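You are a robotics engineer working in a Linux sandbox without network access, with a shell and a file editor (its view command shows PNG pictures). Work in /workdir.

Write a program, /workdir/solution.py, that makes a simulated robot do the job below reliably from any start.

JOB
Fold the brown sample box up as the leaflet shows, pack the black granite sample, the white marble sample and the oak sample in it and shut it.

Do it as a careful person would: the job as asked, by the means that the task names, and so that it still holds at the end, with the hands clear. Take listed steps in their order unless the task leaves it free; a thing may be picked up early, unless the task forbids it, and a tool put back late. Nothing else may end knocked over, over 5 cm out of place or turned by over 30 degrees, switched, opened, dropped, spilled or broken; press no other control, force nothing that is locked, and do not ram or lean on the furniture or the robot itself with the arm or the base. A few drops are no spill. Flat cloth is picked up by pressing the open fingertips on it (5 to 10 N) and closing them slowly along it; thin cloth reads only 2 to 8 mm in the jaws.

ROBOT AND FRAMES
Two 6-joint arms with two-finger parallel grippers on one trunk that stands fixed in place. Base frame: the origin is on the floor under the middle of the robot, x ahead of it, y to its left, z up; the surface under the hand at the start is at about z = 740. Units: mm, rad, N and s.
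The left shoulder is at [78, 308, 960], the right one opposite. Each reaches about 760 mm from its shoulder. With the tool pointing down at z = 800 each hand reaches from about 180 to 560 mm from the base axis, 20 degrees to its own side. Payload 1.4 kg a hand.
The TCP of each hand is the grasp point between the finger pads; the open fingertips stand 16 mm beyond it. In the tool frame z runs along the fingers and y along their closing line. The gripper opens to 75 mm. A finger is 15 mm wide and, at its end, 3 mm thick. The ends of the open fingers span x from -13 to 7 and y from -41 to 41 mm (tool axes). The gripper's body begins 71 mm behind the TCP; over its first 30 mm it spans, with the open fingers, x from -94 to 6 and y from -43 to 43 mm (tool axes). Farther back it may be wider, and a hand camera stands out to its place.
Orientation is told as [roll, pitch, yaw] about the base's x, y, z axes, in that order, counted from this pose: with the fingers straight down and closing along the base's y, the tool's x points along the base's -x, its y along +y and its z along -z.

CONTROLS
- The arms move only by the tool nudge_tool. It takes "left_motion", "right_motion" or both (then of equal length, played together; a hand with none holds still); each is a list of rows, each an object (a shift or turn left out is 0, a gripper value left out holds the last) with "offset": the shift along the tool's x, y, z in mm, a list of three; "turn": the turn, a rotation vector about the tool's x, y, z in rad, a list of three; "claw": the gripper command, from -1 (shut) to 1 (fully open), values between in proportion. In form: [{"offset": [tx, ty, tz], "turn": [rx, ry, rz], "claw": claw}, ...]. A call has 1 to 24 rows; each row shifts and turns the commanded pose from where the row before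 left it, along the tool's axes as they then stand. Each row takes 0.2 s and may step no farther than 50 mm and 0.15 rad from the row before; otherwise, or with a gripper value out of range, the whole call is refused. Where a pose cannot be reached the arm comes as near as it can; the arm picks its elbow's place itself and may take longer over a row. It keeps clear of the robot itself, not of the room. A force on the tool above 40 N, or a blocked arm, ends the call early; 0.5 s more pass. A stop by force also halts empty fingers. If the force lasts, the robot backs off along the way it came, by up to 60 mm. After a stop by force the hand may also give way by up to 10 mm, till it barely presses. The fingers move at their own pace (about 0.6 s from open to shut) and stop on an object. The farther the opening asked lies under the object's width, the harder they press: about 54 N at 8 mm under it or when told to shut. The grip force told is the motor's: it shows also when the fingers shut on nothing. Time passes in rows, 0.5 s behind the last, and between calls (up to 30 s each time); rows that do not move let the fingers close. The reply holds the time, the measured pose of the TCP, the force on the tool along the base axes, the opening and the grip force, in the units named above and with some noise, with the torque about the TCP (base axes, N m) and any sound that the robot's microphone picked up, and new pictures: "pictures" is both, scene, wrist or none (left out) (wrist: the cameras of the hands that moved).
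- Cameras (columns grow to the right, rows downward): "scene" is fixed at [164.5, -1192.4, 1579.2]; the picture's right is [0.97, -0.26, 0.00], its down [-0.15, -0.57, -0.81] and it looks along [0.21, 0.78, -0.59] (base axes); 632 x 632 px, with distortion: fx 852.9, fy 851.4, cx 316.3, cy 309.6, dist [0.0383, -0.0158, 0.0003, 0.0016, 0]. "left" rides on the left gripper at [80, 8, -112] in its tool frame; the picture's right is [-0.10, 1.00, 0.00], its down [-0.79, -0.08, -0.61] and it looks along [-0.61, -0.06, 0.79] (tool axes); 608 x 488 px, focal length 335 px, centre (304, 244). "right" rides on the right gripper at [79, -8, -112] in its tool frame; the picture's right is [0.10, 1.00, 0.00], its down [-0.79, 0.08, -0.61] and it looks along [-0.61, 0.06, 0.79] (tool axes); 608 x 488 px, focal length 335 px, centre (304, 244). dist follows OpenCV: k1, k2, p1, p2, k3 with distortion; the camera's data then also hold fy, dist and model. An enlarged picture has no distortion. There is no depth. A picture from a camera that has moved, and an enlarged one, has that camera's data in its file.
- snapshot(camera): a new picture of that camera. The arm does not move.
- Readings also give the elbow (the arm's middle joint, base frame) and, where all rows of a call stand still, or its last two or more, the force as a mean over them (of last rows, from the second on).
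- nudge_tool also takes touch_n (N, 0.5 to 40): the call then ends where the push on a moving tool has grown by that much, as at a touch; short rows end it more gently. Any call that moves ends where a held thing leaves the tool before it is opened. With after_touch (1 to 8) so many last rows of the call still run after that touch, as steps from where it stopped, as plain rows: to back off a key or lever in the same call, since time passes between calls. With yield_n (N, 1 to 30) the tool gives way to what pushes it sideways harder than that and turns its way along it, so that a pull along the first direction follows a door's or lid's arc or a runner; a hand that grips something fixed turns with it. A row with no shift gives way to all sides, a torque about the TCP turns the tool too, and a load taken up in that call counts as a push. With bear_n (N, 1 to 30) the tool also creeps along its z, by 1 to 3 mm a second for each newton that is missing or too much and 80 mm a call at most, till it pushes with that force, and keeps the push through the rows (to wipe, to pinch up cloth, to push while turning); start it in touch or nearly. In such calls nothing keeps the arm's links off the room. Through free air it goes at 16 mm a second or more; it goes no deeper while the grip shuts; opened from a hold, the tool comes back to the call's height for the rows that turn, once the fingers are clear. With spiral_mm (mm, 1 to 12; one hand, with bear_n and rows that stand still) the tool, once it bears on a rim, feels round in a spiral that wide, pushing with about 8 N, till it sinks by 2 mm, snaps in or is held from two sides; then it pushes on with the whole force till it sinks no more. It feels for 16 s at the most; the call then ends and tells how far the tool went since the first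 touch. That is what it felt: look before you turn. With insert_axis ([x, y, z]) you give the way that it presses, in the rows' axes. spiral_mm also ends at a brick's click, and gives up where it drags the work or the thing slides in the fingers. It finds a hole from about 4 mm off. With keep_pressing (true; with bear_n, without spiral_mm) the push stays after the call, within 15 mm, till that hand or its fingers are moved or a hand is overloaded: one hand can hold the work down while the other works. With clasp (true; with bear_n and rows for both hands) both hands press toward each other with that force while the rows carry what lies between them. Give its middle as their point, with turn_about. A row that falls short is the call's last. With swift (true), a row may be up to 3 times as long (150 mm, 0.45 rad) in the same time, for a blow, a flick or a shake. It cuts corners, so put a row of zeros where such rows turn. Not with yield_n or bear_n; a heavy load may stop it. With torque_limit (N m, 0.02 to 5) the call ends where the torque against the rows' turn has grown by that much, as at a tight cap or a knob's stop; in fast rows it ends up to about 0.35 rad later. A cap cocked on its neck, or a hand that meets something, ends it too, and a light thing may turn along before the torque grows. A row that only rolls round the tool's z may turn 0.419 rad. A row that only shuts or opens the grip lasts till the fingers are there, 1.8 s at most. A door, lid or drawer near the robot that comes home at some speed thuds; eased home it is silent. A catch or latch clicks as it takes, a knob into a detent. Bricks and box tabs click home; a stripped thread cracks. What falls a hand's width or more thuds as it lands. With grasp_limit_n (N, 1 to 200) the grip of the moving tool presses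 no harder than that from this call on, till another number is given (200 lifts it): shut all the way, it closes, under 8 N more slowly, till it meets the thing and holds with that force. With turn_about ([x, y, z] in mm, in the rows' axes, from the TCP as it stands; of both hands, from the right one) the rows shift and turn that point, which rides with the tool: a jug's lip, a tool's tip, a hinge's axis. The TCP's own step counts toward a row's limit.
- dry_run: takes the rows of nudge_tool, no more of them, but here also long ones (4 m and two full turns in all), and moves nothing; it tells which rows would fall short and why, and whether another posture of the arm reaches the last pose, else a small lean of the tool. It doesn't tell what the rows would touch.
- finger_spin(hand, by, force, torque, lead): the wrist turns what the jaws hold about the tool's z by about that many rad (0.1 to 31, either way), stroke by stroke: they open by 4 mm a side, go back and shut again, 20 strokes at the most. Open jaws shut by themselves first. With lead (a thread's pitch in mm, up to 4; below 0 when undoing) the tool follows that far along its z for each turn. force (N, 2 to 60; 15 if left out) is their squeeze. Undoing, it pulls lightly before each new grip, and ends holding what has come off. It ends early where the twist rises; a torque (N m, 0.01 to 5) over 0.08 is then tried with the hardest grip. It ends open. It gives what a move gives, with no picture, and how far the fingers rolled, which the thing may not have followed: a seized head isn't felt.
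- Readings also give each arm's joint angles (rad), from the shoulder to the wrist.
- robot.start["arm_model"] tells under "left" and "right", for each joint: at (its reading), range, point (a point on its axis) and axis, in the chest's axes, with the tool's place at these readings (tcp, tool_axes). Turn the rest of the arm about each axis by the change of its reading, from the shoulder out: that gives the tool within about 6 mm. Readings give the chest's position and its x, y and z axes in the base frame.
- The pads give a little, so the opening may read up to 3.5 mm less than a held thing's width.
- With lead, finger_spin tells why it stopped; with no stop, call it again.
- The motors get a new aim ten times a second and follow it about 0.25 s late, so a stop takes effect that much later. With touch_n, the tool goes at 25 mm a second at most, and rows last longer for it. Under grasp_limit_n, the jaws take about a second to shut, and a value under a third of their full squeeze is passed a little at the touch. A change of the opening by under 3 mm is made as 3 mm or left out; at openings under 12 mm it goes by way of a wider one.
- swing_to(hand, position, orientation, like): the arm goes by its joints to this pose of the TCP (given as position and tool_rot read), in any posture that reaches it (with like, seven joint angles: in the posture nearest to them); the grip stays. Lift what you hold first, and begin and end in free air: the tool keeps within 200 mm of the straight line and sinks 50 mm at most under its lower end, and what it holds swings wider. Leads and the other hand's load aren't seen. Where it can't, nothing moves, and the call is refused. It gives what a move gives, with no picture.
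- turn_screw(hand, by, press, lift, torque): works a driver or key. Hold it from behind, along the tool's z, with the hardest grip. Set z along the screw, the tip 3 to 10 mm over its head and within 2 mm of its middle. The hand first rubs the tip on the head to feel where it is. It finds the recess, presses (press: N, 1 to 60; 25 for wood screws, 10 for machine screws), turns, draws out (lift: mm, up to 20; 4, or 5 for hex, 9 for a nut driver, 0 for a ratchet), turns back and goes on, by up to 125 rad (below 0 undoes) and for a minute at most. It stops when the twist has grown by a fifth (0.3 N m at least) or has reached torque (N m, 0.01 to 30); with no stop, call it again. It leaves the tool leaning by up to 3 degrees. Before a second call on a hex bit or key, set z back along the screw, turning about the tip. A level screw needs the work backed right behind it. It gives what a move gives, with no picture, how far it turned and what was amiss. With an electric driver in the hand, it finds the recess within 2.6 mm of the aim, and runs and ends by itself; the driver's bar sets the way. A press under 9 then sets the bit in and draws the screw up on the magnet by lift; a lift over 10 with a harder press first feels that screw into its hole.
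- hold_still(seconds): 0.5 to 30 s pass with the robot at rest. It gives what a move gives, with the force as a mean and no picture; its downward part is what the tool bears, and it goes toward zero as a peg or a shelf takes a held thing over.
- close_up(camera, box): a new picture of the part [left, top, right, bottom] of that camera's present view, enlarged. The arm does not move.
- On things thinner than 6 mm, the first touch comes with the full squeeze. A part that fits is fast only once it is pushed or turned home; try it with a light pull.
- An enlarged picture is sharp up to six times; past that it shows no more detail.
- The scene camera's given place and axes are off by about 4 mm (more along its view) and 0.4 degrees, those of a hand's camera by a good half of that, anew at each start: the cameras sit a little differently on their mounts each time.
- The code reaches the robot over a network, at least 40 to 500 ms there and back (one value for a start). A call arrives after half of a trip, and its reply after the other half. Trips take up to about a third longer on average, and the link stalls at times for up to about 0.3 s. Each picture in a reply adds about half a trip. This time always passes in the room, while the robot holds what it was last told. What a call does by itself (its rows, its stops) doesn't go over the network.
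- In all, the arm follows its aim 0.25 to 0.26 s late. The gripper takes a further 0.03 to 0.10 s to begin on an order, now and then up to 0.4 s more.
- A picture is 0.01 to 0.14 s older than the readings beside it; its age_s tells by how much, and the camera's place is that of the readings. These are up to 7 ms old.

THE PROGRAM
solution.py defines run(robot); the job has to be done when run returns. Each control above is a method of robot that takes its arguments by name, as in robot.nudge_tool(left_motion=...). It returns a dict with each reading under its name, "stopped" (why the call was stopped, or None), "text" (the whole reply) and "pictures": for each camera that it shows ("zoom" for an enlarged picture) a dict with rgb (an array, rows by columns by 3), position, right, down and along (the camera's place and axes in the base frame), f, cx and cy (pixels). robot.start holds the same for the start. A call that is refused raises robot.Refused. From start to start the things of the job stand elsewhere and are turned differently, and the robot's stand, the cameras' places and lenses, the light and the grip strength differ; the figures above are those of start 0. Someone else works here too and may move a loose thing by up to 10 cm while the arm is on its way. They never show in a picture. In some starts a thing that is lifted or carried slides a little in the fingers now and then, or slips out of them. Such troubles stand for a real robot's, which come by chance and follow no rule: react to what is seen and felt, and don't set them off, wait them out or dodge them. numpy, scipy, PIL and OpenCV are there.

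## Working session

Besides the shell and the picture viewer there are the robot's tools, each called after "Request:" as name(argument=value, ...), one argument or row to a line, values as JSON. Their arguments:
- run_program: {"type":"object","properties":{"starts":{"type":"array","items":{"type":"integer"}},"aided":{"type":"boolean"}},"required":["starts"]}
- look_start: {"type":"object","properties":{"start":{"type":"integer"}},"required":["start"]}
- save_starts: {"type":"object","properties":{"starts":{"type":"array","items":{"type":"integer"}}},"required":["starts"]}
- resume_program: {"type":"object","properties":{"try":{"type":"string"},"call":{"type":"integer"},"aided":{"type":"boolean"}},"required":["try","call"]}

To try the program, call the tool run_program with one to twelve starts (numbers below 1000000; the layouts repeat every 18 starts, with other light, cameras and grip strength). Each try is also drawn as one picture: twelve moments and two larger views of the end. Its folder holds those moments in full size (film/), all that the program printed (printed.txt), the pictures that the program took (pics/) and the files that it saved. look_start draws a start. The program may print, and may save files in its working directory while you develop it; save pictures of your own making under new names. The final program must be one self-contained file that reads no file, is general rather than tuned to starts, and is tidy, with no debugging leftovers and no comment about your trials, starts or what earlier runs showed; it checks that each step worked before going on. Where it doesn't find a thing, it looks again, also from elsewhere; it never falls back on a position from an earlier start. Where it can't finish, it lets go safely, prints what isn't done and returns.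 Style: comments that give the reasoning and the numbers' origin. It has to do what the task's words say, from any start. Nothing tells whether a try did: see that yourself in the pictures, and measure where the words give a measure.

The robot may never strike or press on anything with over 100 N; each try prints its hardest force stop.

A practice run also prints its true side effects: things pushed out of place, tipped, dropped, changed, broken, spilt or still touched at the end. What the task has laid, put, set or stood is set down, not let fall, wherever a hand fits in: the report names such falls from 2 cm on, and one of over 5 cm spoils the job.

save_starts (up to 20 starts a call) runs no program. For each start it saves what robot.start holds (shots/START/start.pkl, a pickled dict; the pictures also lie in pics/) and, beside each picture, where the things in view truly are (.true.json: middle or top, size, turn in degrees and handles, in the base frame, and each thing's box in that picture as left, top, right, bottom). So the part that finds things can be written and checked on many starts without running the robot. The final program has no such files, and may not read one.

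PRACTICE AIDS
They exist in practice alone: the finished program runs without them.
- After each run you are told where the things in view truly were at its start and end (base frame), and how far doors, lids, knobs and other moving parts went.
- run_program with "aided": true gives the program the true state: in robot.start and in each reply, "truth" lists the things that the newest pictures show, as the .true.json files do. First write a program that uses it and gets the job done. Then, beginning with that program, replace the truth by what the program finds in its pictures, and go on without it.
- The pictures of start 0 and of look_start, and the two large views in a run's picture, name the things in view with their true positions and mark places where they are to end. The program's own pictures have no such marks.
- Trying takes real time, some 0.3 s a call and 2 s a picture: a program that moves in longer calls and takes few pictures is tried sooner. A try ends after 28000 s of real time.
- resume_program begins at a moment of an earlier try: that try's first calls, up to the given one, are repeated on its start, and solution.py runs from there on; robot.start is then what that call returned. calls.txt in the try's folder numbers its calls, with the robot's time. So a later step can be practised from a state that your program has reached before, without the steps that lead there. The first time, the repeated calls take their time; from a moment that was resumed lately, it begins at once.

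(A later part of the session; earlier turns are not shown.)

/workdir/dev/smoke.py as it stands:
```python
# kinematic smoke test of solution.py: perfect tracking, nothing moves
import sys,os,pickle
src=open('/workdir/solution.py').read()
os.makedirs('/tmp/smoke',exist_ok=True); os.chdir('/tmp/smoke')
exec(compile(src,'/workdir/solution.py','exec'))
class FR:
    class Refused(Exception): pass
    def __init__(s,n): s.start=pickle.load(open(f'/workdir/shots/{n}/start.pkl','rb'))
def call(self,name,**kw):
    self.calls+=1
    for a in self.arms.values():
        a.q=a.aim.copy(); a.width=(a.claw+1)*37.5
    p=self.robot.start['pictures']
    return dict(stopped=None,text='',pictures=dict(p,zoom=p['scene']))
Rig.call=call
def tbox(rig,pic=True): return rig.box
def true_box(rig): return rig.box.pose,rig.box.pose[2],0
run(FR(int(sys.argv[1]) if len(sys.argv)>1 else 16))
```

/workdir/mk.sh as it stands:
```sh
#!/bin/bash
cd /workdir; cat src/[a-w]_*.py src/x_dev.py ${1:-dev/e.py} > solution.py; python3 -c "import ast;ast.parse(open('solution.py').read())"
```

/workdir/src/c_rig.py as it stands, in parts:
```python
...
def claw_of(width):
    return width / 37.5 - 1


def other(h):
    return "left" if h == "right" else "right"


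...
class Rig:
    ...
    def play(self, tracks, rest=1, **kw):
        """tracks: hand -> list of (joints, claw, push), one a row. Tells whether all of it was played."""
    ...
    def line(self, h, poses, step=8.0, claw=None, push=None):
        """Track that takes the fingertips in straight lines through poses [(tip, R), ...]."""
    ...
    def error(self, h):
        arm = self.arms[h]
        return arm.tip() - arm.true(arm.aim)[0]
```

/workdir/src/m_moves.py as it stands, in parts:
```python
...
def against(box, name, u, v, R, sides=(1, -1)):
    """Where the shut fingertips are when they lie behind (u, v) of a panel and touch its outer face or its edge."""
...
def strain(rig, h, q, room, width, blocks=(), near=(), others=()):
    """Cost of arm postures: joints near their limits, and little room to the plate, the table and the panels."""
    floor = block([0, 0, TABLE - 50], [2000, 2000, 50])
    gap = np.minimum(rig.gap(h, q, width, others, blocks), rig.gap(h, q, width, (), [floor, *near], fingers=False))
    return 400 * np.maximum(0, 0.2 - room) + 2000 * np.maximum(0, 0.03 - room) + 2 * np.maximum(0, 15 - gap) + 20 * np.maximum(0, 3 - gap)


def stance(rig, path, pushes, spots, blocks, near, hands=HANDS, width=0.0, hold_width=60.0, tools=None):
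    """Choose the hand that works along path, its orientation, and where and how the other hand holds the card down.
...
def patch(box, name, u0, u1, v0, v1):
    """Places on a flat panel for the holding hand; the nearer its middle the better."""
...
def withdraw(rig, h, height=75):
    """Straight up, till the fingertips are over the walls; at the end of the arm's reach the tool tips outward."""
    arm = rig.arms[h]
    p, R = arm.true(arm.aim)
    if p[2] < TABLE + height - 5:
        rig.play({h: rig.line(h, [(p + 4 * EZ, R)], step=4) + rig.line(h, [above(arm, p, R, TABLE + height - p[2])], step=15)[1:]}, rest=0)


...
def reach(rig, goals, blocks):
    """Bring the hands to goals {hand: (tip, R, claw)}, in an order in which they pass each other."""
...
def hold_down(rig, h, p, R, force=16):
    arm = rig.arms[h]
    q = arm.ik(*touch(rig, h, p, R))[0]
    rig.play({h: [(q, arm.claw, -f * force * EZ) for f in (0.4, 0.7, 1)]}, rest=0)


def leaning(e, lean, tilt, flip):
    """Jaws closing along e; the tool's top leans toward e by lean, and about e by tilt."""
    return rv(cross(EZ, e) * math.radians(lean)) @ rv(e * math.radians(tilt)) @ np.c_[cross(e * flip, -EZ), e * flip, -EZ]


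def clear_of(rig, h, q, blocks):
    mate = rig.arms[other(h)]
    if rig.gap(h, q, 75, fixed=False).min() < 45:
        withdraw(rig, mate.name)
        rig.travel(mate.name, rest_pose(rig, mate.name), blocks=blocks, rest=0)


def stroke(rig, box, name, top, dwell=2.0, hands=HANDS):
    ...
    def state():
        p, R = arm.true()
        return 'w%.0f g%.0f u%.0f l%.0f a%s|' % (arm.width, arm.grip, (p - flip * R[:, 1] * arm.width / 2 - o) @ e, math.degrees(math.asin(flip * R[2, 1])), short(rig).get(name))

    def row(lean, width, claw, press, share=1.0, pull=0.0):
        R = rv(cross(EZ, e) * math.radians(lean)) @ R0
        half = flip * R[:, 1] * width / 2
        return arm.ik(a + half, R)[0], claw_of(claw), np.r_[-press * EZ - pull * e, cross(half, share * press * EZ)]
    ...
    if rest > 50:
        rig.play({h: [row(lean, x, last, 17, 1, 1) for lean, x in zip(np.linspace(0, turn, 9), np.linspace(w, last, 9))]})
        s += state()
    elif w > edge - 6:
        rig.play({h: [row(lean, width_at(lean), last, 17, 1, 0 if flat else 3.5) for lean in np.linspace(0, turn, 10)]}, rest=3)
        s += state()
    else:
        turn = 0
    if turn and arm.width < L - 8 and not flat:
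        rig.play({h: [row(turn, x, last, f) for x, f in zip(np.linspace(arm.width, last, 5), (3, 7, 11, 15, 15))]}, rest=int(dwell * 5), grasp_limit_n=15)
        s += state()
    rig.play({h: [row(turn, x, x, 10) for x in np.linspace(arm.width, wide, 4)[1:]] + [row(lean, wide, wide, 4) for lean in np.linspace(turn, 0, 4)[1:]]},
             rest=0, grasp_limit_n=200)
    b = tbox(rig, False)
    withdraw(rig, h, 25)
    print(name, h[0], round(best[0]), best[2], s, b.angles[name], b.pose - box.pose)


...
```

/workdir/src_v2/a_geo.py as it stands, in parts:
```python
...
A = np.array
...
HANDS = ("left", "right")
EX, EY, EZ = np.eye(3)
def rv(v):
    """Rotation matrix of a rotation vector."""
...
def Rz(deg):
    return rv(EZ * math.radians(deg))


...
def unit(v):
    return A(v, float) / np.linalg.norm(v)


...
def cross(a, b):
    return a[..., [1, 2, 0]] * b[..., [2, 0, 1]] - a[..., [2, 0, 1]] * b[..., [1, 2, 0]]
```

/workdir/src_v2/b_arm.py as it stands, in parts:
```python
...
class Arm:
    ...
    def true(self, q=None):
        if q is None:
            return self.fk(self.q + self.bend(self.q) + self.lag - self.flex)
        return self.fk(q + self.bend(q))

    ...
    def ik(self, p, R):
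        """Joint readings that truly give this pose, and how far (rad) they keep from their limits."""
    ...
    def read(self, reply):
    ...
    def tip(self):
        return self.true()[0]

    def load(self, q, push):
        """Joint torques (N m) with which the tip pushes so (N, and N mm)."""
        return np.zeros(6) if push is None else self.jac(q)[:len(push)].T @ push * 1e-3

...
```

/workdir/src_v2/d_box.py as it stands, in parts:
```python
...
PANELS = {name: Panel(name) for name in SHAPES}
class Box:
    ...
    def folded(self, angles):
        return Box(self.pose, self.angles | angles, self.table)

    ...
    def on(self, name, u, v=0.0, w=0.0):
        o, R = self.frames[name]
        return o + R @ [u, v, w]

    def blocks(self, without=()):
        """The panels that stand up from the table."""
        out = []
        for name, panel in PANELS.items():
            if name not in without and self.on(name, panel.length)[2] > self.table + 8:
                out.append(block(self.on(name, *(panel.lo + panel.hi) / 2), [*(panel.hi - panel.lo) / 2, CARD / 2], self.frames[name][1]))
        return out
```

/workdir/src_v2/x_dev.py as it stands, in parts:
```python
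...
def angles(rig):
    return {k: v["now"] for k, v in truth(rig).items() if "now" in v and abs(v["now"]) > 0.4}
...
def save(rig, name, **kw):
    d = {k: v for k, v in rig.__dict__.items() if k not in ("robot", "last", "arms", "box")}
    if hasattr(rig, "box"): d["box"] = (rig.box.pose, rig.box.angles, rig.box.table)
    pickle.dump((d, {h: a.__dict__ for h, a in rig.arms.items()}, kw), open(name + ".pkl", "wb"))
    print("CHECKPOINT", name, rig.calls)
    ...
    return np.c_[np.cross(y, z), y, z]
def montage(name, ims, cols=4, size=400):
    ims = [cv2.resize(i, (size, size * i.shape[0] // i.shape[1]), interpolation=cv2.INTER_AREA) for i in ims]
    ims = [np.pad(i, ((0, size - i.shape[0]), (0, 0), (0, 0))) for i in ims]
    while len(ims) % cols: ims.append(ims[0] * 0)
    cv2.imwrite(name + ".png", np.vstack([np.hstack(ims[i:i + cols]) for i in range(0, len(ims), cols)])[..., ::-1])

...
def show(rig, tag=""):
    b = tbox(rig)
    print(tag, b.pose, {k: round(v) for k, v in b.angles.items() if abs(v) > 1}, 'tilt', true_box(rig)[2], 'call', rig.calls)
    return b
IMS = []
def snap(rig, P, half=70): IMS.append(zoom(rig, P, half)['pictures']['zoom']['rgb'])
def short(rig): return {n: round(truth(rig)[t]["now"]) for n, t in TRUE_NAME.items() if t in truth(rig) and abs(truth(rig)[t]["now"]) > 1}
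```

```bash
cd /workdir
grep -h "side" runs/034*/printed.txt runs/035*/printed.txt | cut -c1-260 | head -14; ls runs/034_start16 runs/022_start3; grep -n "stroke(" runs/03[45]*/solution.py 2>/dev/null| head; tail -12 runs/022_start3/printed.txt | cut -c1-250;  tail -12 runs/023_start3/printed.txt | cut -c1-250
```

```text
near side l 14 (0, 15, -1, -44) w70 g0 u-9 l-4 aNone|w47 g9 u5 l-2 aNone|w42 g10 u5 l44 a46| 18.0 [-4.   1.   0.2]
near side l 14 (0, 15, -1, -44) w75 g0 u-24 l-2 a18|w66 g8 u-17 l-1 a19|w42 g5 u-12 l45 a63| 34.0 [12.   2.  -0.9]
near side l 15 (-15, 15, -1, -44) w75 g0 u-27 l-2 a34|w44 g4 u-17 l-2 a63|w12 g4 u-16 l41 a135|w6 g1 u-7 l45 a131| 72.5 [0.  0.  0.1]
CHECKPOINT nearside 61
far side l 20 (15, -20, 1, -44) w70 g0 u-10 l-3 aNone|w42 g10 u3 l-2 a1|w8 g0 u2 l45 aNone| 0.0 [20.   8.  -6.8]
far side l 370 (15, -25, -1, -44) w69 g0 u-16 l-0 aNone|w24 g3 u2 l-0 aNone| -0.0 [-5.   2.   1.2]
far side l 62 (15, -25, 1, -44) w69 g0 u-14 l-4 aNone|w45 g7 u1 l-2 a1|w7 g0 u-1 l45 aNone| 0.0 [24.  -2.  -4.2]
far side l 212 (15, -25, -1, -44) w69 g0 u-17 l-3 aNone|w40 g6 u1 l-0 aNone| -0.0 [-74.   -3.   15.3]
far side l 9 (0, -10, 1, -44) w69 g0 u-11 l-3 aNone|w48 g8 u-3 l-3 aNone|w42 g11 u-3 l46 a49| 18.4 [15.   1.  -2.7]
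CHECKPOINT farside 101
far side r 2 (-15, 0, 1, -44) w74 g0 u-30 l-4 a18|w61 g7 u-18 l-2 a19|w42 g5 u-17 l43 a68| 34.8 [4.  6.  0.3]
far side r 3 (-15, 0, 1, -44) w74 g0 u-34 l-4 a35|w51 g4 u-20 l-3 a48|w10 g3 u-22 l40 a134|w10 g0 u-18 l43 a133| 75.5 [14.  10.   0.8]
 [389.4 -33.7  14.6] {'flap': 30, 'far side': 76, 'near side': 72, 'near front ear': -1, 'near back ear': -1} tilt 0 call 128
 swept far front ear {'far side': 66, 'far front ear': 153, 'near back ear': -1} [ 6.2  3.4 -0.4]
runs/022_start3:
calls.txt
film.png
pried.pkl
printed.txt
solution.py

runs/034_start16:
calls.txt
farside.pkl
film
film.png
flap.pkl
nearside.pkl
pics
printed.txt
solution.py
runs/034_start16/solution.py:725:def stroke(rig, box, name, top, dwell=2.0, hands=HANDS):
runs/034_start16/solution.py:963:            stroke(rig,rig.box,name,top)
runs/035_start16/solution.py:725:def stroke(rig, box, name, top, dwell=2.0, hands=HANDS):
runs/035_start16/solution.py:960:        stroke(rig,rig.box,'far side',135)
runs/035_start16/solution.py:963:    stroke(rig,rig.box,'flap',172)
 free [132.8 -28.8  31.7] [75.2, -0.7, -0.7] 169.1
top [ 70.1 -35.8  27.2] [134.6, -0.7, -0.7] 172.5
 free [132.9 -29.4  31.8] [77.0, -0.7, -0.7] 176.1
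top [ 69.9 -36.5  27.4] [134.6, -0.8, -0.8] 179.4
held [ 69.7 -36.5  27.4] [134.8, -1.1, -1.1] 210.0
 free [133.2 -28.5  32. ] [80.2, -1.1, -1.1] 213.6
TEXT 84 ['right hand out of reach, approached as far as the arm can: row 11 (row 11: the arm would meet the other arm; short by 5.0 mm and 0.017 rad)']
top [ 61.9 -40.3  32.1] [138.5, -9.5, -9.5] 217.2
held [ 62.6 -40.2  32.3] [138.2, -8.7, -8.7] 247.7
 free [134.4 -28.8  32.3] [82.2, -0.7, -0.6] 251.5
later [134.5 -28.7  32.3] [82.2, -0.7, -0.6] 282.0
CHECKPOINT pried 89
Traceback (most recent call last):
  File "solution.py", line 888, in run
    save(rig,'a')
    ~~~~^^^^^^^^^
  File "solution.py", line 797, in save
    pickle.dump((d, {h: a.__dict__ for h, a in rig.arms.items()}, kw), open(name + ".pkl", "wb"))
    ~~~~~~~~~~~^^^^^^^^^^^^^^^^^^^^^^^^^^^^^^^^^^^^^^^^^^^^^^^^^^^^^^^^^^^^^^^^^^^^^^^^^^^^^^^^^^
_pickle.PicklingError: Can't pickle <class '<run_path>.Box'>: import of module '<run_path>' failed
```

```bash
cd /workdir && cat > dev/e.py <<'E'
import time
def run(robot):
    rig,kw=load(robot,'035_start16/b')
    t=time.time()
    for name in ('far side','near side'):
        stroke(rig,rig.box,name,168,dwell=4)
        print(short(rig))
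        show(rig)
    save(rig,'b')
    print(time.time()-t,time.process_time())
E
sed -i "s/short(rig).get(name))/[v for k, v in short(rig).items() if k == name or k[:3] == name[:3] and 'side' in name])/" src/m_moves.py
./mk.sh && python3 dev/smoke.py | tail -1
```

```text
0.16043782234191895 0.712677859
```

Request:
resume_program(
  try="035_start16",
  call=128,
  aided=true,
)

```text
start 16: the program ran to its end; ended at 313 s after 22 calls; force stops 0; side effects: none; picture: runs/042_start16/film.png
truly, at the start (base frame, mm): brown sample box middle [401.0, -45.0, 741.0], turned -164.0 degrees; black granite sample middle [381.0, 309.0, 762.0], turned -100.0 degrees; brown sample box inside top [402.0, -46.0, 743.0], turned -164.0 degrees; white marble sample middle [464.0, 290.0, 762.0], turned -107.0 degrees; oak sample middle [547.0, 270.0, 762.0], turned -101.0 degrees; sample board middle [464.0, 290.0, 746.0], turned -103.0 degrees; brown sample box right front ear middle [261.0, 27.0, 741.0], turned to -0.0 degrees (shut 90.0, open 0.0); brown sample box right side middle [291.0, -76.0, 741.0], turned to 0.0 degrees (shut 90.0, open 0.0); brown sample box inner wall middle [358.0, 108.0, 741.0], turned to 0.0 degrees (shut 90.0, open 0.0); brown sample box front wall middle [373.0, 57.0, 741.0], turned to -0.0 degrees (shut 90.0, open 0.0); brown sample box wall top middle [365.0, 82.0, 741.0], turned to -0.0 degrees (shut 90.0, open 0.0); brown sample box left front ear middle [483.0, 90.0, 741.0], turned to -0.0 degrees (shut 90.0, open 0.0); brown sample box right back ear middle [319.0, -177.0, 741.0], turned to 0.0 degrees (shut 90.0, open 0.0); brown sample box back wall middle [430.0, -146.0, 741.0], turned to -0.0 degrees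 (shut 90.0, open 0.0); brown sample box left side middle [512.0, -13.0, 741.0], turned to 0.0 degrees (shut 90.0, open 0.0); brown sample box right lid wing middle [357.0, -274.0, 741.0], turned to 0.0 degrees (shut 90.0, open 0.0)
truly, at the end (base frame, mm): brown sample box middle [391.0, -34.0, 742.0], turned -166.0 degrees; black granite sample middle [381.0, 309.0, 762.0], turned -100.0 degrees; brown sample box inside top [392.0, -36.0, 743.0], turned -166.0 degrees; white marble sample middle [464.0, 290.0, 762.0], turned -107.0 degrees; oak sample middle [547.0, 270.0, 762.0], turned -101.0 degrees; brown sample box right side middle [297.0, -57.0, 765.0], turned to 77.4 degrees (shut 90.0, open 0.0); brown sample box right back ear middle [323.0, -159.0, 764.0], turned to -0.9 degrees (shut 90.0, open 0.0); brown sample box front wall middle [366.0, 68.0, 742.0], turned to 0.0 degrees (shut 90.0, open 0.0); brown sample box back wall middle [417.0, -136.0, 742.0], turned to -0.0 degrees (shut 90.0, open 0.0); brown sample box wall top middle [359.0, 94.0, 742.0], turned to -0.0 degrees (shut 90.0, open 0.0); brown sample box inner wall middle [353.0, 120.0, 742.0], turned to 0.0 degrees (shut 90.0, open 0.0); brown sample box left side middle [484.0, -11.0, 765.0], turned to 79.0 degrees (shut 90.0, open 0.0); brown sample box right lid wing middle [340.0, -262.0, 742.0], turned to 0.1 degrees (shut 90.0, open 0.0); brown sample box left front ear middle [459.0, 94.0, 764.0], turned to -1.0 degrees (shut 90.0, open 0.0); brown sample box left back ear middle [510.0, -112.0, 764.0], turned to -1.0 degrees (shut 90.0, open 0.0); brown sample box lid middle [441.0, -233.0, 741.0], turned to 0.0 degrees (shut 90.0, open 0.0)
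truly, parts that move: brown sample box right front ear turns from 90 (shut) to 0 (open) degrees: -0 at the start, -6.1 to -0 on the way, -0.9 at the end; brown sample box right side turns from 90 (shut) to 0 (open) degrees: 0 at the start, 0 to 138 on the way, 77.4 at the end; brown sample box inner wall turns from 90 (shut) to 0 (open) degrees: 0 at the start, 0 to 0 on the way, 0 at the end; brown sample box front wall turns from 90 (shut) to 0 (open) degrees: -0 at the start, -0 to 0.1 on the way, 0 at the end; brown sample box wall top turns from 90 (shut) to 0 (open) degrees: -0 at the start, -0 to -0 on the way, -0 at the end; brown sample box left front ear turns from 90 (shut) to 0 (open) degrees: -0 at the start, -6.2 to -0 on the way, -1 at the end; brown sample box right back ear turns from 90 (shut) to 0 (open) degrees: 0 at the start, -6.1 to 0 on the way, -0.9 at the end; brown sample box back wall turns from 90 (shut) to 0 (open) degrees: -0 at the start, -0 to 0.1 on the way, -0 at the end
ANCHOR right [ -3.4  -2.3 -14.2] [-1.1 -2.1 -4.1]
TEXT 136 ['stopped in row 2 (right hand): the held thing left the tool; the commanded pose is now the measured one']
far side r 2 (-15, 0, 1, -44) w62 g0 u-33 l-1 a[76]|w31 g8 u-27 l-2 a[89]|w12 g5 u-26 l46 a[138, -6, -6]|w10 g1 u-19 l47 a[134, -1]| 79.1 [5.  3.  0.1]
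{'far side': 79, 'far front ear': -1, 'near side': 72, 'near back ear': -1}
 [393.4 -30.7  14.8] {'flap': 30, 'far side': 79, 'far front ear': -1, 'near side': 72, 'near front ear': -1, 'near back ear': -1} tilt 0 call 139
TEXT 147 ['stopped in row 5 (left hand): the held thing left the tool; the commanded pose is now the measured one']
near side l 14 (0, 15, -1, -44) w65 g0 u-32 l-2 a[72, -1, -1]|w33 g6 u-24 l-2 a[89, -1, -1]|w16 g4 u-24 l45 a[138, -6, -6]|w8 g2 u-13 l48 a[136, -4, -4]| 77.5 [-1.   0.   0.1]
{'far side': 79, 'near side': 77}
 [393.4 -30.7  14.8] {'flap': 30, 'far side': 79, 'near side': 77} tilt 0 call 150
CHECKPOINT b 150
79.89561557769775 0.690548858
```

```bash
cd /workdir && cat >> src/m_moves.py <<'E'


def upright_tools(e, leans=(-8, 0, 8)):
    options = [(lean, tilt, flip) for lean in leans for tilt in range(-30, 31, 5) for flip in (1, -1)]
    return A([leaning(e, *o) for o in options]), A([0.7 * abs(lean) + 0.5 * abs(tilt) for lean, tilt, flip in options])


def overfold(rig, box, name, top, spots):
    panel, start = PANELS[name], box.angles[name]
    states = [box.folded({name: a}) for a in np.linspace(start, 136, math.ceil((136 - start) / 9) + 1)]
    last = box.folded({name: top})
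    few = [states[0], states[-1], last]
    e = unit(box.folded({name: 0}).frames[name][1][:, 0] * [1, 1, 0])
    u = panel.length - 9
    h, R, (ph, Rh) = stance(rig, [box.on(name, u, 0, -20) + 30 * EZ] + [b.on(name, u, 0, -5) for b in few],
                            [-e], spots, box.blocks([name]), box.blocks())
    arm = rig.arms[h]
    first = against(box, name, u, 0, R) + 10 * e
    reach(rig, {other(h): (ph + 60 * EZ, Rh, claw_of(60)), h: (first + 30 * EZ, R, -1)}, box.blocks())
    hold_down(rig, other(h), ph, Rh, 12)
    track = rig.line(h, [(first, R)], step=15)
    rig.play({h: track + [(arm.ik(against(b, name, u, 0, R), R)[0], -1, 1.5 * b.frames[name][1][:, 2]) for b in states]}, rest=2)
    o = box.frames[name][0]
    def tell(f):
        snap(rig, o, 70)
        print(f, short(rig), (arm.tip() - o) @ box.R, arm.force)
    tell(0)
    q = arm.ik(*arm.true())[0]
    for f in (6, 10, 14, 18, 22):
        rig.play({h: [(q, -1, f * (-EZ - 0.33 * e))]}, rest=3)
        tell(f)
        q = arm.ik(*arm.true())[0]
    rig.play({h: [(q, -1, -18 * EZ)]}, rest=15)
    tell(18)
    back = [box.folded({name: a}) for a in np.linspace(top, 70, 7)]
    rig.play({h: [(arm.ik(against(b, name, u, 0, R), R)[0], -1, None) for b in back]}, rest=0)
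    withdraw(rig, h)
    withdraw(rig, other(h))
E
cat > dev/e.py <<'E'
import time
def run(robot):
    rig,kw=load(robot,'035_start16/b')
    t=time.time()
    try:
        overfold(rig,rig.box,'far side',165,patch(rig.box,'base',-60,60,0,50))
    finally: montage('m',IMS,4,400)
    show(rig)
    save(rig,'b')
    print(time.time()-t,time.process_time())
E
./mk.sh && python3 dev/smoke.py | tail -11
```

```text
stance left 28 [12.8  3.7 24.2]
0 {} [-23.2  -0.9  31.1] [4.7 1.2 1.2]
6 {} [-23.5  -2.5  32.4] [4.7 1.2 1.2]
10 {} [-23.3  -4.5  34.7] [4.7 1.2 1.2]
14 {} [-22.7  -7.1  37.9] [4.7 1.2 1.2]
18 {} [-21.6 -10.2  42. ] [4.7 1.2 1.2]
22 {} [-20.1 -13.9  47.1] [4.7 1.2 1.2]
18 {} [-19.8 -16.6  51. ] [4.7 1.2 1.2]
 [389.4 -33.7  14.6] {'flap': 30, 'far side': 76, 'near side': 72, 'near front ear': -1, 'near back ear': -1} tilt 0 call 149
CHECKPOINT b 149
0.32593488693237305 0.878454899
```

Request:
resume_program(
  try="035_start16",
  call=128,
  aided=true,
)

```text
start 16: the program crashed; ended at 286 s after 9 calls; force stops 0; side effects: ws box is still touched; ws box back is still touched; ws box left side is still touched; picture: runs/043_start16/film.png
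truly, at the start (base frame, mm): brown sample box middle [401.0, -45.0, 741.0], turned -164.0 degrees; black granite sample middle [381.0, 309.0, 762.0], turned -100.0 degrees; brown sample box inside top [402.0, -46.0, 743.0], turned -164.0 degrees; white marble sample middle [464.0, 290.0, 762.0], turned -107.0 degrees; oak sample middle [547.0, 270.0, 762.0], turned -101.0 degrees; sample board middle [464.0, 290.0, 746.0], turned -103.0 degrees; brown sample box right front ear middle [261.0, 27.0, 741.0], turned to -0.0 degrees (shut 90.0, open 0.0); brown sample box right side middle [291.0, -76.0, 741.0], turned to 0.0 degrees (shut 90.0, open 0.0); brown sample box inner wall middle [358.0, 108.0, 741.0], turned to 0.0 degrees (shut 90.0, open 0.0); brown sample box front wall middle [373.0, 57.0, 741.0], turned to -0.0 degrees (shut 90.0, open 0.0); brown sample box wall top middle [365.0, 82.0, 741.0], turned to -0.0 degrees (shut 90.0, open 0.0); brown sample box left front ear middle [483.0, 90.0, 741.0], turned to -0.0 degrees (shut 90.0, open 0.0); brown sample box right back ear middle [319.0, -177.0, 741.0], turned to 0.0 degrees (shut 90.0, open 0.0); brown sample box back wall middle [430.0, -146.0, 741.0], turned to -0.0 degrees (shut 90.0, open 0.0); brown sample box left side middle [512.0, -13.0, 741.0], turned to 0.0 degrees (shut 90.0, open 0.0); brown sample box right lid wing middle [357.0, -274.0, 741.0], turned to 0.0 degrees (shut 90.0, open 0.0)
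truly, at the end (base frame, mm): brown sample box middle [387.0, -37.0, 741.0], turned -166.0 degrees; black granite sample middle [381.0, 309.0, 762.0], turned -100.0 degrees; brown sample box inside top [387.0, -39.0, 743.0], turned -166.0 degrees; white marble sample middle [464.0, 290.0, 762.0], turned -107.0 degrees; oak sample middle [547.0, 270.0, 762.0], turned -101.0 degrees; brown sample box left side middle [479.0, -15.0, 765.0], turned to 82.2 degrees (shut 90.0, open 0.0); brown sample box back wall middle [412.0, -140.0, 741.0], turned to 0.0 degrees (shut 90.0, open 0.0); brown sample box right back ear middle [316.0, -163.0, 764.0], turned to -1.3 degrees (shut 90.0, open 0.0); brown sample box right side middle [291.0, -61.0, 764.0], turned to 71.7 degrees (shut 90.0, open 0.0); brown sample box left front ear middle [453.0, 90.0, 765.0], turned to -0.4 degrees (shut 90.0, open 0.0); brown sample box left back ear middle [504.0, -116.0, 765.0], turned to -0.3 degrees (shut 90.0, open 0.0); brown sample box front wall middle [362.0, 65.0, 742.0], turned to 0.0 degrees (shut 90.0, open 0.0); brown sample box lid middle [436.0, -237.0, 741.0], turned to -0.0 degrees (shut 90.0, open 0.0); brown sample box wall top middle [355.0, 91.0, 742.0], turned to -0.0 degrees (shut 90.0, open 0.0); brown sample box right lid wing middle [335.0, -265.0, 742.0], turned to 0.1 degrees (shut 90.0, open 0.0); brown sample box right front ear middle [265.0, 43.0, 764.0], turned to -1.2 degrees (shut 90.0, open 0.0)
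truly, parts that move: brown sample box right front ear turns from 90 (shut) to 0 (open) degrees: -0 at the start, -1.2 to -0 on the way, -1.2 at the end; brown sample box right side turns from 90 (shut) to 0 (open) degrees: 0 at the start, 0 to 71.7 on the way, 71.7 at the end; brown sample box inner wall turns from 90 (shut) to 0 (open) degrees: 0 at the start, 0 to 0 on the way, 0 at the end; brown sample box front wall turns from 90 (shut) to 0 (open) degrees: -0 at the start, -0 to -0 on the way, 0 at the end; brown sample box wall top turns from 90 (shut) to 0 (open) degrees: -0 at the start, -0 to -0 on the way, -0 at the end; brown sample box left front ear turns from 90 (shut) to 0 (open) degrees: -0 at the start, -0.4 to -0 on the way, -0.4 at the end; brown sample box right back ear turns from 90 (shut) to 0 (open) degrees: 0 at the start, -1.3 to 0 on the way, -1.3 at the end; brown sample box back wall turns from 90 (shut) to 0 (open) degrees: -0 at the start, -0 to -0 on the way, 0 at the end
stance left 28 [12.8  3.7 24.2]
ANCHOR right [ -4.7  -0.4 -11.8] [-1.5  0.9  1.3]
ANCHOR left [ 6.4 -3.7  0. ] [ 0.2 -0.5  1.5]
TEXT 137 ['left hand out of reach, approached as far as the arm can: row 4 (row 4: the arm would meet the other arm; short by 6.0 mm and 0.0 rad)']
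Traceback (most recent call last):
  File "solution.py", line 1008, in run
    overfold(rig,rig.box,'far side',165,patch(rig.box,'base',-60,60,0,50))
    ~~~~~~~~^^^^^^^^^^^^^^^^^^^^^^^^^^^^^^^^^^^^^^^^^^^^^^^^^^^^^^^^^^^^^^
  File "solution.py", line 893, in overfold
    rig.play({h: track + [(arm.ik(against(b, name, u, 0, R), R)[0], -1, 1.5 * b.frames[name][1][:, 2]) for b in states]}, rest=2)
    ~~~~~~~~^^^^^^^^^^^^^^^^^^^^^^^^^^^^^^^^^^^^^^^^^^^^^^^^^^^^^^^^^^^^^^^^^^^^^^^^^^^^^^^^^^^^^^^^^^^^^^^^^^^^^^^^^^^^^^^^^^^^^
  File "solution.py", line 315, in play
    raise Failed("the move was cut short")
<run_path>.Failed: the move was cut short

During handling of the above exception, another exception occurred:

Traceback (most recent call last):
  File "solution.py", line 1009, in run
    finally: montage('m',IMS,4,400)
             ~~~~~~~^^^^^^^^^^^^^^^
  File "solution.py", line 975, in montage
    cv2.imwrite(name + ".png", np.vstack([np.hstack(ims[i:i + cols]) for i in range(0, len(ims), cols)])[..., ::-1])
                               ~~~~~~~~~^^^^^^^^^^^^^^^^^^^^^^^^^^^^^^^^^^^^^^^^^^^^^^^^^^^^^^^^^^^^^^^^
ValueError: need at least one array to concatenate
```

```bash
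cd /workdir && python3 - <<'E'
s=open('src/m_moves.py').read()
i=s.index('def upright_tools')
s=s[:i]+'''def overfold(rig, box, name, top, hands=HANDS):
    panel, rest = PANELS[name], box.angles[name]
    o, Rp = box.folded({name: 0}).frames[name]
    e, u = unit(Rp[:, 0] * [1, 1, 0]), panel.length - 13

    def pose(angle, v, tilt, flip, end):
        return box.folded({name: angle}).on(name, u, v), leaning(e, np.clip(90 - angle, end, 5), tilt, flip)
    best = None
    for h in hands:
        options = [(v, tilt, flip, end) for v in (-15, 0, 15) for tilt in range(-25, 26, 5) for flip in (1, -1) for end in (-48, -42)]
        poses = [[pose(a, *option) for a in (rest, top)] for option in options]
        q, room = rig.arms[h].ik(A([[p for p, R in o] for o in poses]), A([[R for p, R in o] for o in poses]))
        cost = strain(rig, h, q, room, 30, box.blocks(without=[name])).max(1)
        cost += A([0.1 * abs(v) + 0.5 * abs(tilt) + 2 * (48 + end) for v, tilt, flip, end in options])
        if best is None or cost.min() < best[0]:
            best = cost.min(), h, options[cost.argmin()], q[cost.argmin()]
    _, h, option, q = best
    print(best[:3])
    arm = rig.arms[h]
    p, R = pose(rest, *option)
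    clear_of(rig, h, q, box.blocks())
    reach(rig, {h: (p + 35 * EZ, R, claw_of(36))}, box.blocks())
    rig.play({h: rig.line(h, [(p, R)], step=12)}, rest=0)

    def tell(f):
        snap(rig, o, 70)
        print(f, short(rig), (arm.tip() - o) @ box.R, arm.force, arm.width, arm.grip, true_box(rig))
    rig.play({h: [(arm.aim, -1, None)] * 7 + [(arm.ik(*pose(a, *option))[0], -1, -2 * EZ) for a in np.linspace(rest, 136, 9)]}, grasp_limit_n=8)
    tell(0)
    for f in (6, 10, 14, 18, 22):
        q = arm.ik(*arm.true())[0]
        rig.play({h: [(q, -1, f * (-EZ - 0.3 * e))]}, rest=3)
        tell(f)
    rig.play({h: [(q, -1, -18 * EZ)]}, rest=15)
    tell(18)
    rig.play({h: [(arm.ik(*pose(a, *option))[0], claw_of(w), None) for a, w in zip(np.linspace(top, 85, 8), np.linspace(10, 36, 8))]}, grasp_limit_n=200)
    withdraw(rig, h)
'''
open('src/m_moves.py','w').write(s)
s=open('src/x_dev.py').read()
s=s.replace('''size=400):
''','''size=400):
    if not ims: return
''')
open('src/x_dev.py','w').write(s)
E
cat > dev/e.py <<'E'
import time
def run(robot):
    rig,kw=load(robot,'035_start16/b')
    t=time.time()
    try:
        overfold(rig,rig.box,'far side',160)
    finally: montage('m',IMS,4,400)
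    show(rig)
    save(rig,'b')
    print(time.time()-t,time.process_time())
E
./mk.sh && python3 dev/smoke.py | head -1
```

```text
(np.float64(2.5), 'right', (0, 5, 1, -48))
```

Request:
resume_program(
  try="035_start16",
  call=128,
  aided=true,
)

```text
start 16: the program crashed; ended at 293 s after 15 calls; force stops 0; side effects: ws box left side is still touched; picture: runs/044_start16/film.png
truly, at the start (base frame, mm): brown sample box middle [401.0, -45.0, 741.0], turned -164.0 degrees; black granite sample middle [381.0, 309.0, 762.0], turned -100.0 degrees; brown sample box inside top [402.0, -46.0, 743.0], turned -164.0 degrees; white marble sample middle [464.0, 290.0, 762.0], turned -107.0 degrees; oak sample middle [547.0, 270.0, 762.0], turned -101.0 degrees; sample board middle [464.0, 290.0, 746.0], turned -103.0 degrees; brown sample box right front ear middle [261.0, 27.0, 741.0], turned to -0.0 degrees (shut 90.0, open 0.0); brown sample box right side middle [291.0, -76.0, 741.0], turned to 0.0 degrees (shut 90.0, open 0.0); brown sample box inner wall middle [358.0, 108.0, 741.0], turned to 0.0 degrees (shut 90.0, open 0.0); brown sample box front wall middle [373.0, 57.0, 741.0], turned to -0.0 degrees (shut 90.0, open 0.0); brown sample box wall top middle [365.0, 82.0, 741.0], turned to -0.0 degrees (shut 90.0, open 0.0); brown sample box left front ear middle [483.0, 90.0, 741.0], turned to -0.0 degrees (shut 90.0, open 0.0); brown sample box right back ear middle [319.0, -177.0, 741.0], turned to 0.0 degrees (shut 90.0, open 0.0); brown sample box back wall middle [430.0, -146.0, 741.0], turned to -0.0 degrees (shut 90.0, open 0.0); brown sample box left side middle [512.0, -13.0, 741.0], turned to 0.0 degrees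 (shut 90.0, open 0.0); brown sample box right lid wing middle [357.0, -274.0, 741.0], turned to 0.0 degrees (shut 90.0, open 0.0)
truly, at the end (base frame, mm): brown sample box middle [361.0, -48.0, 741.0], turned -165.0 degrees; black granite sample middle [381.0, 309.0, 762.0], turned -100.0 degrees; brown sample box inside top [362.0, -49.0, 743.0], turned -165.0 degrees; white marble sample middle [464.0, 290.0, 762.0], turned -107.0 degrees; oak sample middle [547.0, 270.0, 762.0], turned -101.0 degrees; brown sample box left side middle [434.0, -28.0, 759.0], turned to 133.2 degrees (shut 90.0, open 0.0); brown sample box left back ear middle [462.0, -129.0, 759.0], turned to -1.2 degrees (shut 90.0, open 0.0); brown sample box left front ear middle [407.0, 76.0, 759.0], turned to -1.0 degrees (shut 90.0, open 0.0); brown sample box back wall middle [388.0, -149.0, 742.0], turned to 0.0 degrees (shut 90.0, open 0.0); brown sample box front wall middle [334.0, 54.0, 742.0], turned to 0.0 degrees (shut 90.0, open 0.0); brown sample box wall top middle [328.0, 80.0, 742.0], turned to 0.0 degrees (shut 90.0, open 0.0); brown sample box right side middle [266.0, -73.0, 764.0], turned to 71.6 degrees (shut 90.0, open 0.0); brown sample box inner wall middle [321.0, 106.0, 742.0], turned to 0.0 degrees (shut 90.0, open 0.0); brown sample box right back ear middle [292.0, -174.0, 764.0], turned to -1.3 degrees (shut 90.0, open 0.0); brown sample box right front ear middle [238.0, 31.0, 764.0], turned to -1.2 degrees (shut 90.0, open 0.0); brown sample box left lid wing middle [516.0, -222.0, 742.0], turned to 0.1 degrees (shut 90.0, open 0.0)
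truly, parts that move: brown sample box right front ear turns from 90 (shut) to 0 (open) degrees: -0 at the start, -1.2 to -0 on the way, -1.2 at the end; brown sample box right side turns from 90 (shut) to 0 (open) degrees: 0 at the start, 0 to 71.7 on the way, 71.6 at the end; brown sample box inner wall turns from 90 (shut) to 0 (open) degrees: 0 at the start, 0 to 0 on the way, 0 at the end; brown sample box front wall turns from 90 (shut) to 0 (open) degrees: -0 at the start, -0 to -0 on the way, 0 at the end; brown sample box wall top turns from 90 (shut) to 0 (open) degrees: -0 at the start, -0 to -0 on the way, 0 at the end; brown sample box left front ear turns from 90 (shut) to 0 (open) degrees: -0 at the start, -6 to -0 on the way, -1 at the end; brown sample box right back ear turns from 90 (shut) to 0 (open) degrees: 0 at the start, -1.3 to 0 on the way, -1.3 at the end; brown sample box back wall turns from 90 (shut) to 0 (open) degrees: -0 at the start, -0 to -0 on the way, 0 at the end
(np.float64(2.5), 'right', (0, 5, 1, -48))
ANCHOR right [ -1.8  -0.5 -14. ] [-0.1 -0.8 -4. ]
0 {'far side': 135, 'near side': 72, 'near back ear': -1} [-26.6  -0.4  23.3] [-1.4 -0.9  7.2] 2.5 15.9 ([384.0, -37.0, 741.0], 14.0, 0)
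6 {'far side': 136, 'far front ear': -2, 'far back ear': -2, 'near side': 72, 'near back ear': -1} [-27.9  -0.7  23.9] [4.8 2.1 1.2] 2.5 16.0 ([382.0, -38.0, 741.0], 14.0, 0)
10 {'far side': 136, 'far front ear': -2, 'far back ear': -2, 'near side': 72, 'near back ear': -1} [-33.3  -2.3  21.3] [4.7 1.5 4.5] 2.8 16.8 ([380.0, -39.0, 741.0], 14.0, 0)
14 {'far side': 137, 'far front ear': -3, 'far back ear': -4, 'near side': 72, 'near back ear': -1} [-36.3  -2.7  20.6] [7.1 2.3 7. ] 3.0 17.8 ([379.0, -40.0, 741.0], 14.0, 0)
18 {'far side': 139, 'far front ear': -6, 'far back ear': -6, 'near side': 72, 'near back ear': -1} [-40.5  -3.4  19.8] [ 8.5  3.4 12.7] 3.5 20.9 ([376.0, -41.0, 741.0], 14.0, 0)
TEXT 143 ['stops so far: 1', 'stopped in row 5 (right hand): the arm was blocked; the commanded pose is now the measured one']
Traceback (most recent call last):
  File "solution.py", line 1010, in run
    overfold(rig,rig.box,'far side',160)
    ~~~~~~~~^^^^^^^^^^^^^^^^^^^^^^^^^^^^
  File "solution.py", line 905, in overfold
    rig.play({h: [(q, -1, f * (-EZ - 0.3 * e))]}, rest=3)
    ~~~~~~~~^^^^^^^^^^^^^^^^^^^^^^^^^^^^^^^^^^^^^^^^^^^^^
  File "solution.py", line 315, in play
    raise Failed("the move was cut short")
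<run_path>.Failed: the move was cut short
```

```bash
cd /workdir
python3 - <<'E'
s=open('src/m_moves.py').read()
i=s.index('def overfold')
s=s[:i]+'''def choose(rig, options, poses, cost, width, blocks=(), near=(), hands=HANDS):
    """The hand and the option whose poses strain the arm least."""
    table = [poses(*option) for option in options]
    p, R = A([[p for p, R in row] for row in table]), A([[R for p, R in row] for row in table])
    own, best = A([cost(*option) for option in options]), None
    for h in hands:
        q, room = rig.arms[h].ik(p, R)
        total = own + strain(rig, h, q, room, width, blocks, near).max(1)
        if best is None or total.min() < best[0]:
            best = total.min(), h, options[total.argmin()], q[total.argmin()]
    return best


def twist(rig, box, name, top, dwell=2.0):
    start = box.angles[name]
    up = np.sign(box.frames[name][1][2, 1])

    def pose(angle, flip, way, tilt, lag=0.0):
        b = box.folded({name: angle})
        z = rv(Rz(way)[:, 1] * -math.radians(tilt)) @ -EZ
        x = box.folded({name: angle + lag}).frames[name][1][:, 0] * flip
        y = unit(cross(z, x))
        return b.on(name, 44 if flip > 0 else 36, 0), np.c_[cross(y, z), y, z]
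    options = [(flip, way, tilt) for flip in (1, -1) for way, tilt in [(0, 0)] + [(w, t) for w in range(0, 360, 45) for t in (5, 10, 15)]]
    cost, h, option, q = choose(rig, options, lambda *o: [pose(a, *o, lag) for a, lag in zip(np.linspace(start, top, 5), (0, 9, 9, 9, 9))],
                                lambda flip, way, tilt: tilt, 12, near=box.blocks())
    arm = rig.arms[h]
    p, R = pose(start, *option)
    clear_of(rig, h, q, box.blocks())
    reach(rig, {h: (p + 40 * EZ, R, claw_of(32))}, box.blocks())
    rig.last = rig.call('snapshot', camera=h)
    track = rig.line(h, [(p, R)], step=12)
    track += [(track[-1][0], claw_of(9), None)] * 2
    turn = np.linspace(start, top, math.ceil((top - start) / 7.5) + 1)[1:]
    rig.play({h: track + [(arm.ik(*pose(a, *option, min(9, (a - start) / 4)))[0], claw_of(9), None) for a in turn]}, rest=round(5 * dwell))
    s = short(rig), rig.error(h), arm.width, arm.grip
    back = np.linspace(top, 0.6 * (top - 12), 9)[1:]
    rig.play({h: [(arm.ik(*pose(a, *option))[0], claw_of(w), None) for a, w in zip(back, (9, 9, 9, 14, 20, 26, 26, 26))]}, rest=0)
    withdraw(rig, h)
    b = tbox(rig, False)
    print(name, h[0], round(cost), option, *s, '->', b.angles[name], b.angles[PANELS[name].parent], b.pose - box.pose)
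'''
s=s.replace('''        rig.play({h: [row(turn, x, last, f) for x, f in zip(np.linspace(arm.width, last, 5), (3, 7, 11, 15, 15))]}, rest=int(dwell * 5), grasp_limit_n=15)
        s += state()
''','''        rig.play({h: [row(turn, x, last, f) for x, f in zip(np.linspace(arm.width, last, 5), (3, 7, 11, 15, 15))]}, grasp_limit_n=15)
        s += state()
    if turn and arm.width < L - 8 and not flat:
        rig.call("hold_still", seconds=dwell)
        s += state()
''').replace('''    if turn and arm.width < L - 8 and not flat:
        rig.play(''','''    if turn and last + 7 < arm.width < L - 8 and not flat:
        rig.play(''')
open('src/m_moves.py','w').write(s)
E
cat > dev/e.py <<'E'
import time
def run(robot):
    rig,kw=load(robot,'035_start16/b')
    t=time.time()
    for name in ('far side','near side'):
        stroke(rig,rig.box,name,160,dwell=12)
        show(rig)
    save(rig,'b')
    for name in ('far front ear','near front ear','far back ear','near back ear'):
        twist(rig,rig.box,name,148)
        tbox(rig)
    show(rig)
    save(rig,'c')
    print(time.time()-t,time.process_time())
E
./mk.sh && python3 dev/smoke.py
```

```text
far side r 2 (-15, 0, 1, -44) w62 g0 u-35 l-2 a[]|w0 g0 u-11 l-2 a[]|w7 g0 u-8 l45 a[]|w7 g0 u-8 l45 a[]| 75.5 [0. 0. 0.]
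 [389.4 -33.7  14.6] {'flap': 30, 'far side': 76, 'near side': 72, 'near front ear': -1, 'near back ear': -1} tilt 0 call 136
near side l 14 (0, 15, -1, -44) w65 g0 u-34 l-2 a[]|w0 g0 u-8 l-2 a[]|w7 g0 u-7 l44 a[]|w7 g0 u-7 l44 a[]| 71.7 [0. 0. 0.]
 [389.4 -33.7  14.6] {'flap': 30, 'far side': 76, 'near side': 72, 'near front ear': -1, 'near back ear': -1} tilt 0 call 146
CHECKPOINT b 146
far front ear l 15 (1, 225, 15) {} [-0.6 -1.   0.1] 9.0 0.1 -> -0.4 75.5 [0. 0. 0.]
near front ear r 0 (-1, 0, 0) {} [-0.5  0.2 -0.5] 9.0 0.0 -> -1.3 71.7 [0. 0. 0.]
far back ear r 0 (1, 0, 0) {} [-0.5  0.6 -0.6] 9.0 0.0 -> -0.3 75.5 [0. 0. 0.]
near back ear r 0 (-1, 0, 0) {} [-0.5  0.2 -0.4] 9.0 0.0 -> -1.3 71.7 [0. 0. 0.]
 [389.4 -33.7  14.6] {'flap': 30, 'far side': 76, 'near side': 72, 'near front ear': -1, 'near back ear': -1} tilt 0 call 172
CHECKPOINT c 172
0.6959798336029053 1.230248325
```

Request:
resume_program(
  try="035_start16",
  call=128,
  aided=true,
)

```text
start 16: the program ran to its end; ended at 417 s after 56 calls; force stops 0; side effects: none; picture: runs/045_start16/film.png
truly, at the start (base frame, mm): brown sample box middle [401.0, -45.0, 741.0], turned -164.0 degrees; black granite sample middle [381.0, 309.0, 762.0], turned -100.0 degrees; brown sample box inside top [402.0, -46.0, 743.0], turned -164.0 degrees; white marble sample middle [464.0, 290.0, 762.0], turned -107.0 degrees; oak sample middle [547.0, 270.0, 762.0], turned -101.0 degrees; sample board middle [464.0, 290.0, 746.0], turned -103.0 degrees; brown sample box right front ear middle [261.0, 27.0, 741.0], turned to -0.0 degrees (shut 90.0, open 0.0); brown sample box right side middle [291.0, -76.0, 741.0], turned to 0.0 degrees (shut 90.0, open 0.0); brown sample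 box inner wall middle [358.0, 108.0, 741.0], turned to 0.0 degrees (shut 90.0, open 0.0); brown sample box front wall middle [373.0, 57.0, 741.0], turned to -0.0 degrees (shut 90.0, open 0.0); brown sample box wall top middle [365.0, 82.0, 741.0], turned to -0.0 degrees (shut 90.0, open 0.0); brown sample box left front ear middle [483.0, 90.0, 741.0], turned to -0.0 degrees (shut 90.0, open 0.0); brown sample box right back ear middle [319.0, -177.0, 741.0], turned to 0.0 degrees (shut 90.0, open 0.0); brown sample box back wall middle [430.0, -146.0, 741.0], turned to -0.0 degrees (shut 90.0, open 0.0); brown sample box left side middle [512.0, -13.0, 741.0], turned to 0.0 degrees (shut 90.0, open 0.0); brown sample box right lid wing middle [357.0, -274.0, 741.0], turned to 0.0 degrees (shut 90.0, open 0.0)
truly, at the end (base frame, mm): brown sample box middle [472.0, -191.0, 742.0], turned 95.0 degrees; black granite sample middle [381.0, 309.0, 762.0], turned -100.0 degrees; brown sample box inside top [470.0, -191.0, 743.0], turned 95.0 degrees; oak sample middle [547.0, 270.0, 762.0], turned -101.0 degrees; brown sample box right back ear middle [381.0, -124.0, 772.0], turned to 75.5 degrees (shut 90.0, open 0.0); brown sample box back wall middle [367.0, -199.0, 742.0], turned to -0.1 degrees (shut 90.0, open 0.0); brown sample box right side middle [464.0, -93.0, 764.0], turned to 72.3 degrees (shut 90.0, open 0.0); brown sample box left back ear middle [379.0, -279.0, 767.0], turned to 35.9 degrees (shut 90.0, open 0.0); brown sample box right lid wing middle [255.0, -103.0, 742.0], turned to 0.1 degrees (shut 90.0, open 0.0); brown sample box lid middle [267.0, -207.0, 741.0], turned to 0.0 degrees (shut 90.0, open 0.0); brown sample box left side middle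 [479.0, -287.0, 765.0], turned to 79.3 degrees (shut 90.0, open 0.0); brown sample box right front ear middle [567.0, -100.0, 769.0], turned to 33.9 degrees (shut 90.0, open 0.0); brown sample box front wall middle [576.0, -183.0, 742.0], turned to 0.1 degrees (shut 90.0, open 0.0); brown sample box left front ear middle [565.0, -253.0, 770.0], turned to 69.3 degrees (shut 90.0, open 0.0); brown sample box left lid wing middle [272.0, -312.0, 742.0], turned to 0.1 degrees (shut 90.0, open 0.0); brown sample box lid flap middle [174.0, -215.0, 751.0], turned to 31.0 degrees (shut 90.0, open 0.0)
truly, parts that move: brown sample box right front ear turns from 90 (shut) to 0 (open) degrees: -0 at the start, -10 to 82.5 on the way, 33.9 at the end; brown sample box right side turns from 90 (shut) to 0 (open) degrees: 0 at the start, 0 to 139.3 on the way, 72.3 at the end; brown sample box inner wall turns from 90 (shut) to 0 (open) degrees: 0 at the start, -0.1 to 0 on the way, -0.1 at the end; brown sample box front wall turns from 90 (shut) to 0 (open) degrees: -0 at the start, -0 to 0.8 on the way, 0.1 at the end; brown sample box wall top turns from 90 (shut) to 0 (open) degrees: -0 at the start, -0.1 to -0 on the way, -0.1 at the end; brown sample box left front ear turns from 90 (shut) to 0 (open) degrees: -0 at the start, -4 to 131.7 on the way, 69.3 at the end; brown sample box right back ear turns from 90 (shut) to 0 (open) degrees: 0 at the start, -10 to 137.1 on the way, 75.5 at the end; brown sample box back wall turns from 90 (shut) to 0 (open) degrees: -0 at the start, -0.7 to 0.4 on the way, -0.1 at the end
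ANCHOR right [ -3.4  -2.3 -14.2] [-1.1 -2.1 -4.1]
far side r 2 (-15, 0, 1, -44) w62 g0 u-33 l-1 a[76]|w31 g8 u-27 l-2 a[89]|w14 g3 u-31 l44 a[136, -2, -2]|w13 g2 u-30 l44 a[136, -4, -4]| 81.1 [ 9.  6. -0.]
 [394.4 -29.7  14.6] {'flap': 30, 'far side': 81, 'near side': 72, 'near front ear': -1, 'near back ear': -1} tilt 0 call 139
ANCHOR left [-2.6  1.  -4.3] [-0.5 -0.6 -0.7]
near side l 14 (0, 15, -1, -44) w65 g0 u-34 l-2 a[72, -1, -1]|w36 g10 u-27 l-2 a[89, -1, -1]|w17 g5 u-25 l45 a[138, -7, -7]|w16 g5 u-24 l45 a[139, -10, -10]| 82.3 [-4.   1.   0.1]
 [390.4 -28.7  14.6] {'flap': 31, 'far side': 81, 'near side': 82} tilt 0 call 152
CHECKPOINT b 152
far front ear l 15 (1, 225, 15) {'far side': 70, 'far front ear': 132, 'near side': 82} [ 1.6 -2.1  7.2] 8.8 0.6 -> 69.3 72.1 [ 31.  -31.   15.8]
near front ear r 0 (-1, 0, 0) {'far side': 72, 'far front ear': 69, 'near side': 87, 'near front ear': 82} [ 0.6 -1.3  0.5] 8.5 1.6 -> 33.6 79.9 [ -76.  -104.   -63.6]
far back ear r 0 (1, 0, 0) {'flap': 31, 'far side': 82, 'far front ear': 69, 'far back ear': 88, 'near side': 80, 'near front ear': 34} [4.1 2.5 3.6] 9.0 1.1 -> 35.9 79.3 [122.  -22.  -55.2]
near back ear r 160 (1, 270, 15) {'far side': 79, 'far front ear': 69, 'far back ear': 36, 'near side': 73, 'near front ear': 34, 'near back ear': 137} [-6.4 -5.4  0.1] 9.0 4.3 -> 75.5 72.3 [ 7.  -2.   3.6]
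 [ 474.4 -187.7  -84.7] {'flap': 31, 'far side': 79, 'far front ear': 69, 'far back ear': 36, 'near side': 72, 'near front ear': 34, 'near back ear': 76} tilt 0 call 184
CHECKPOINT c 184
337.40365719795227 1.583159765
```

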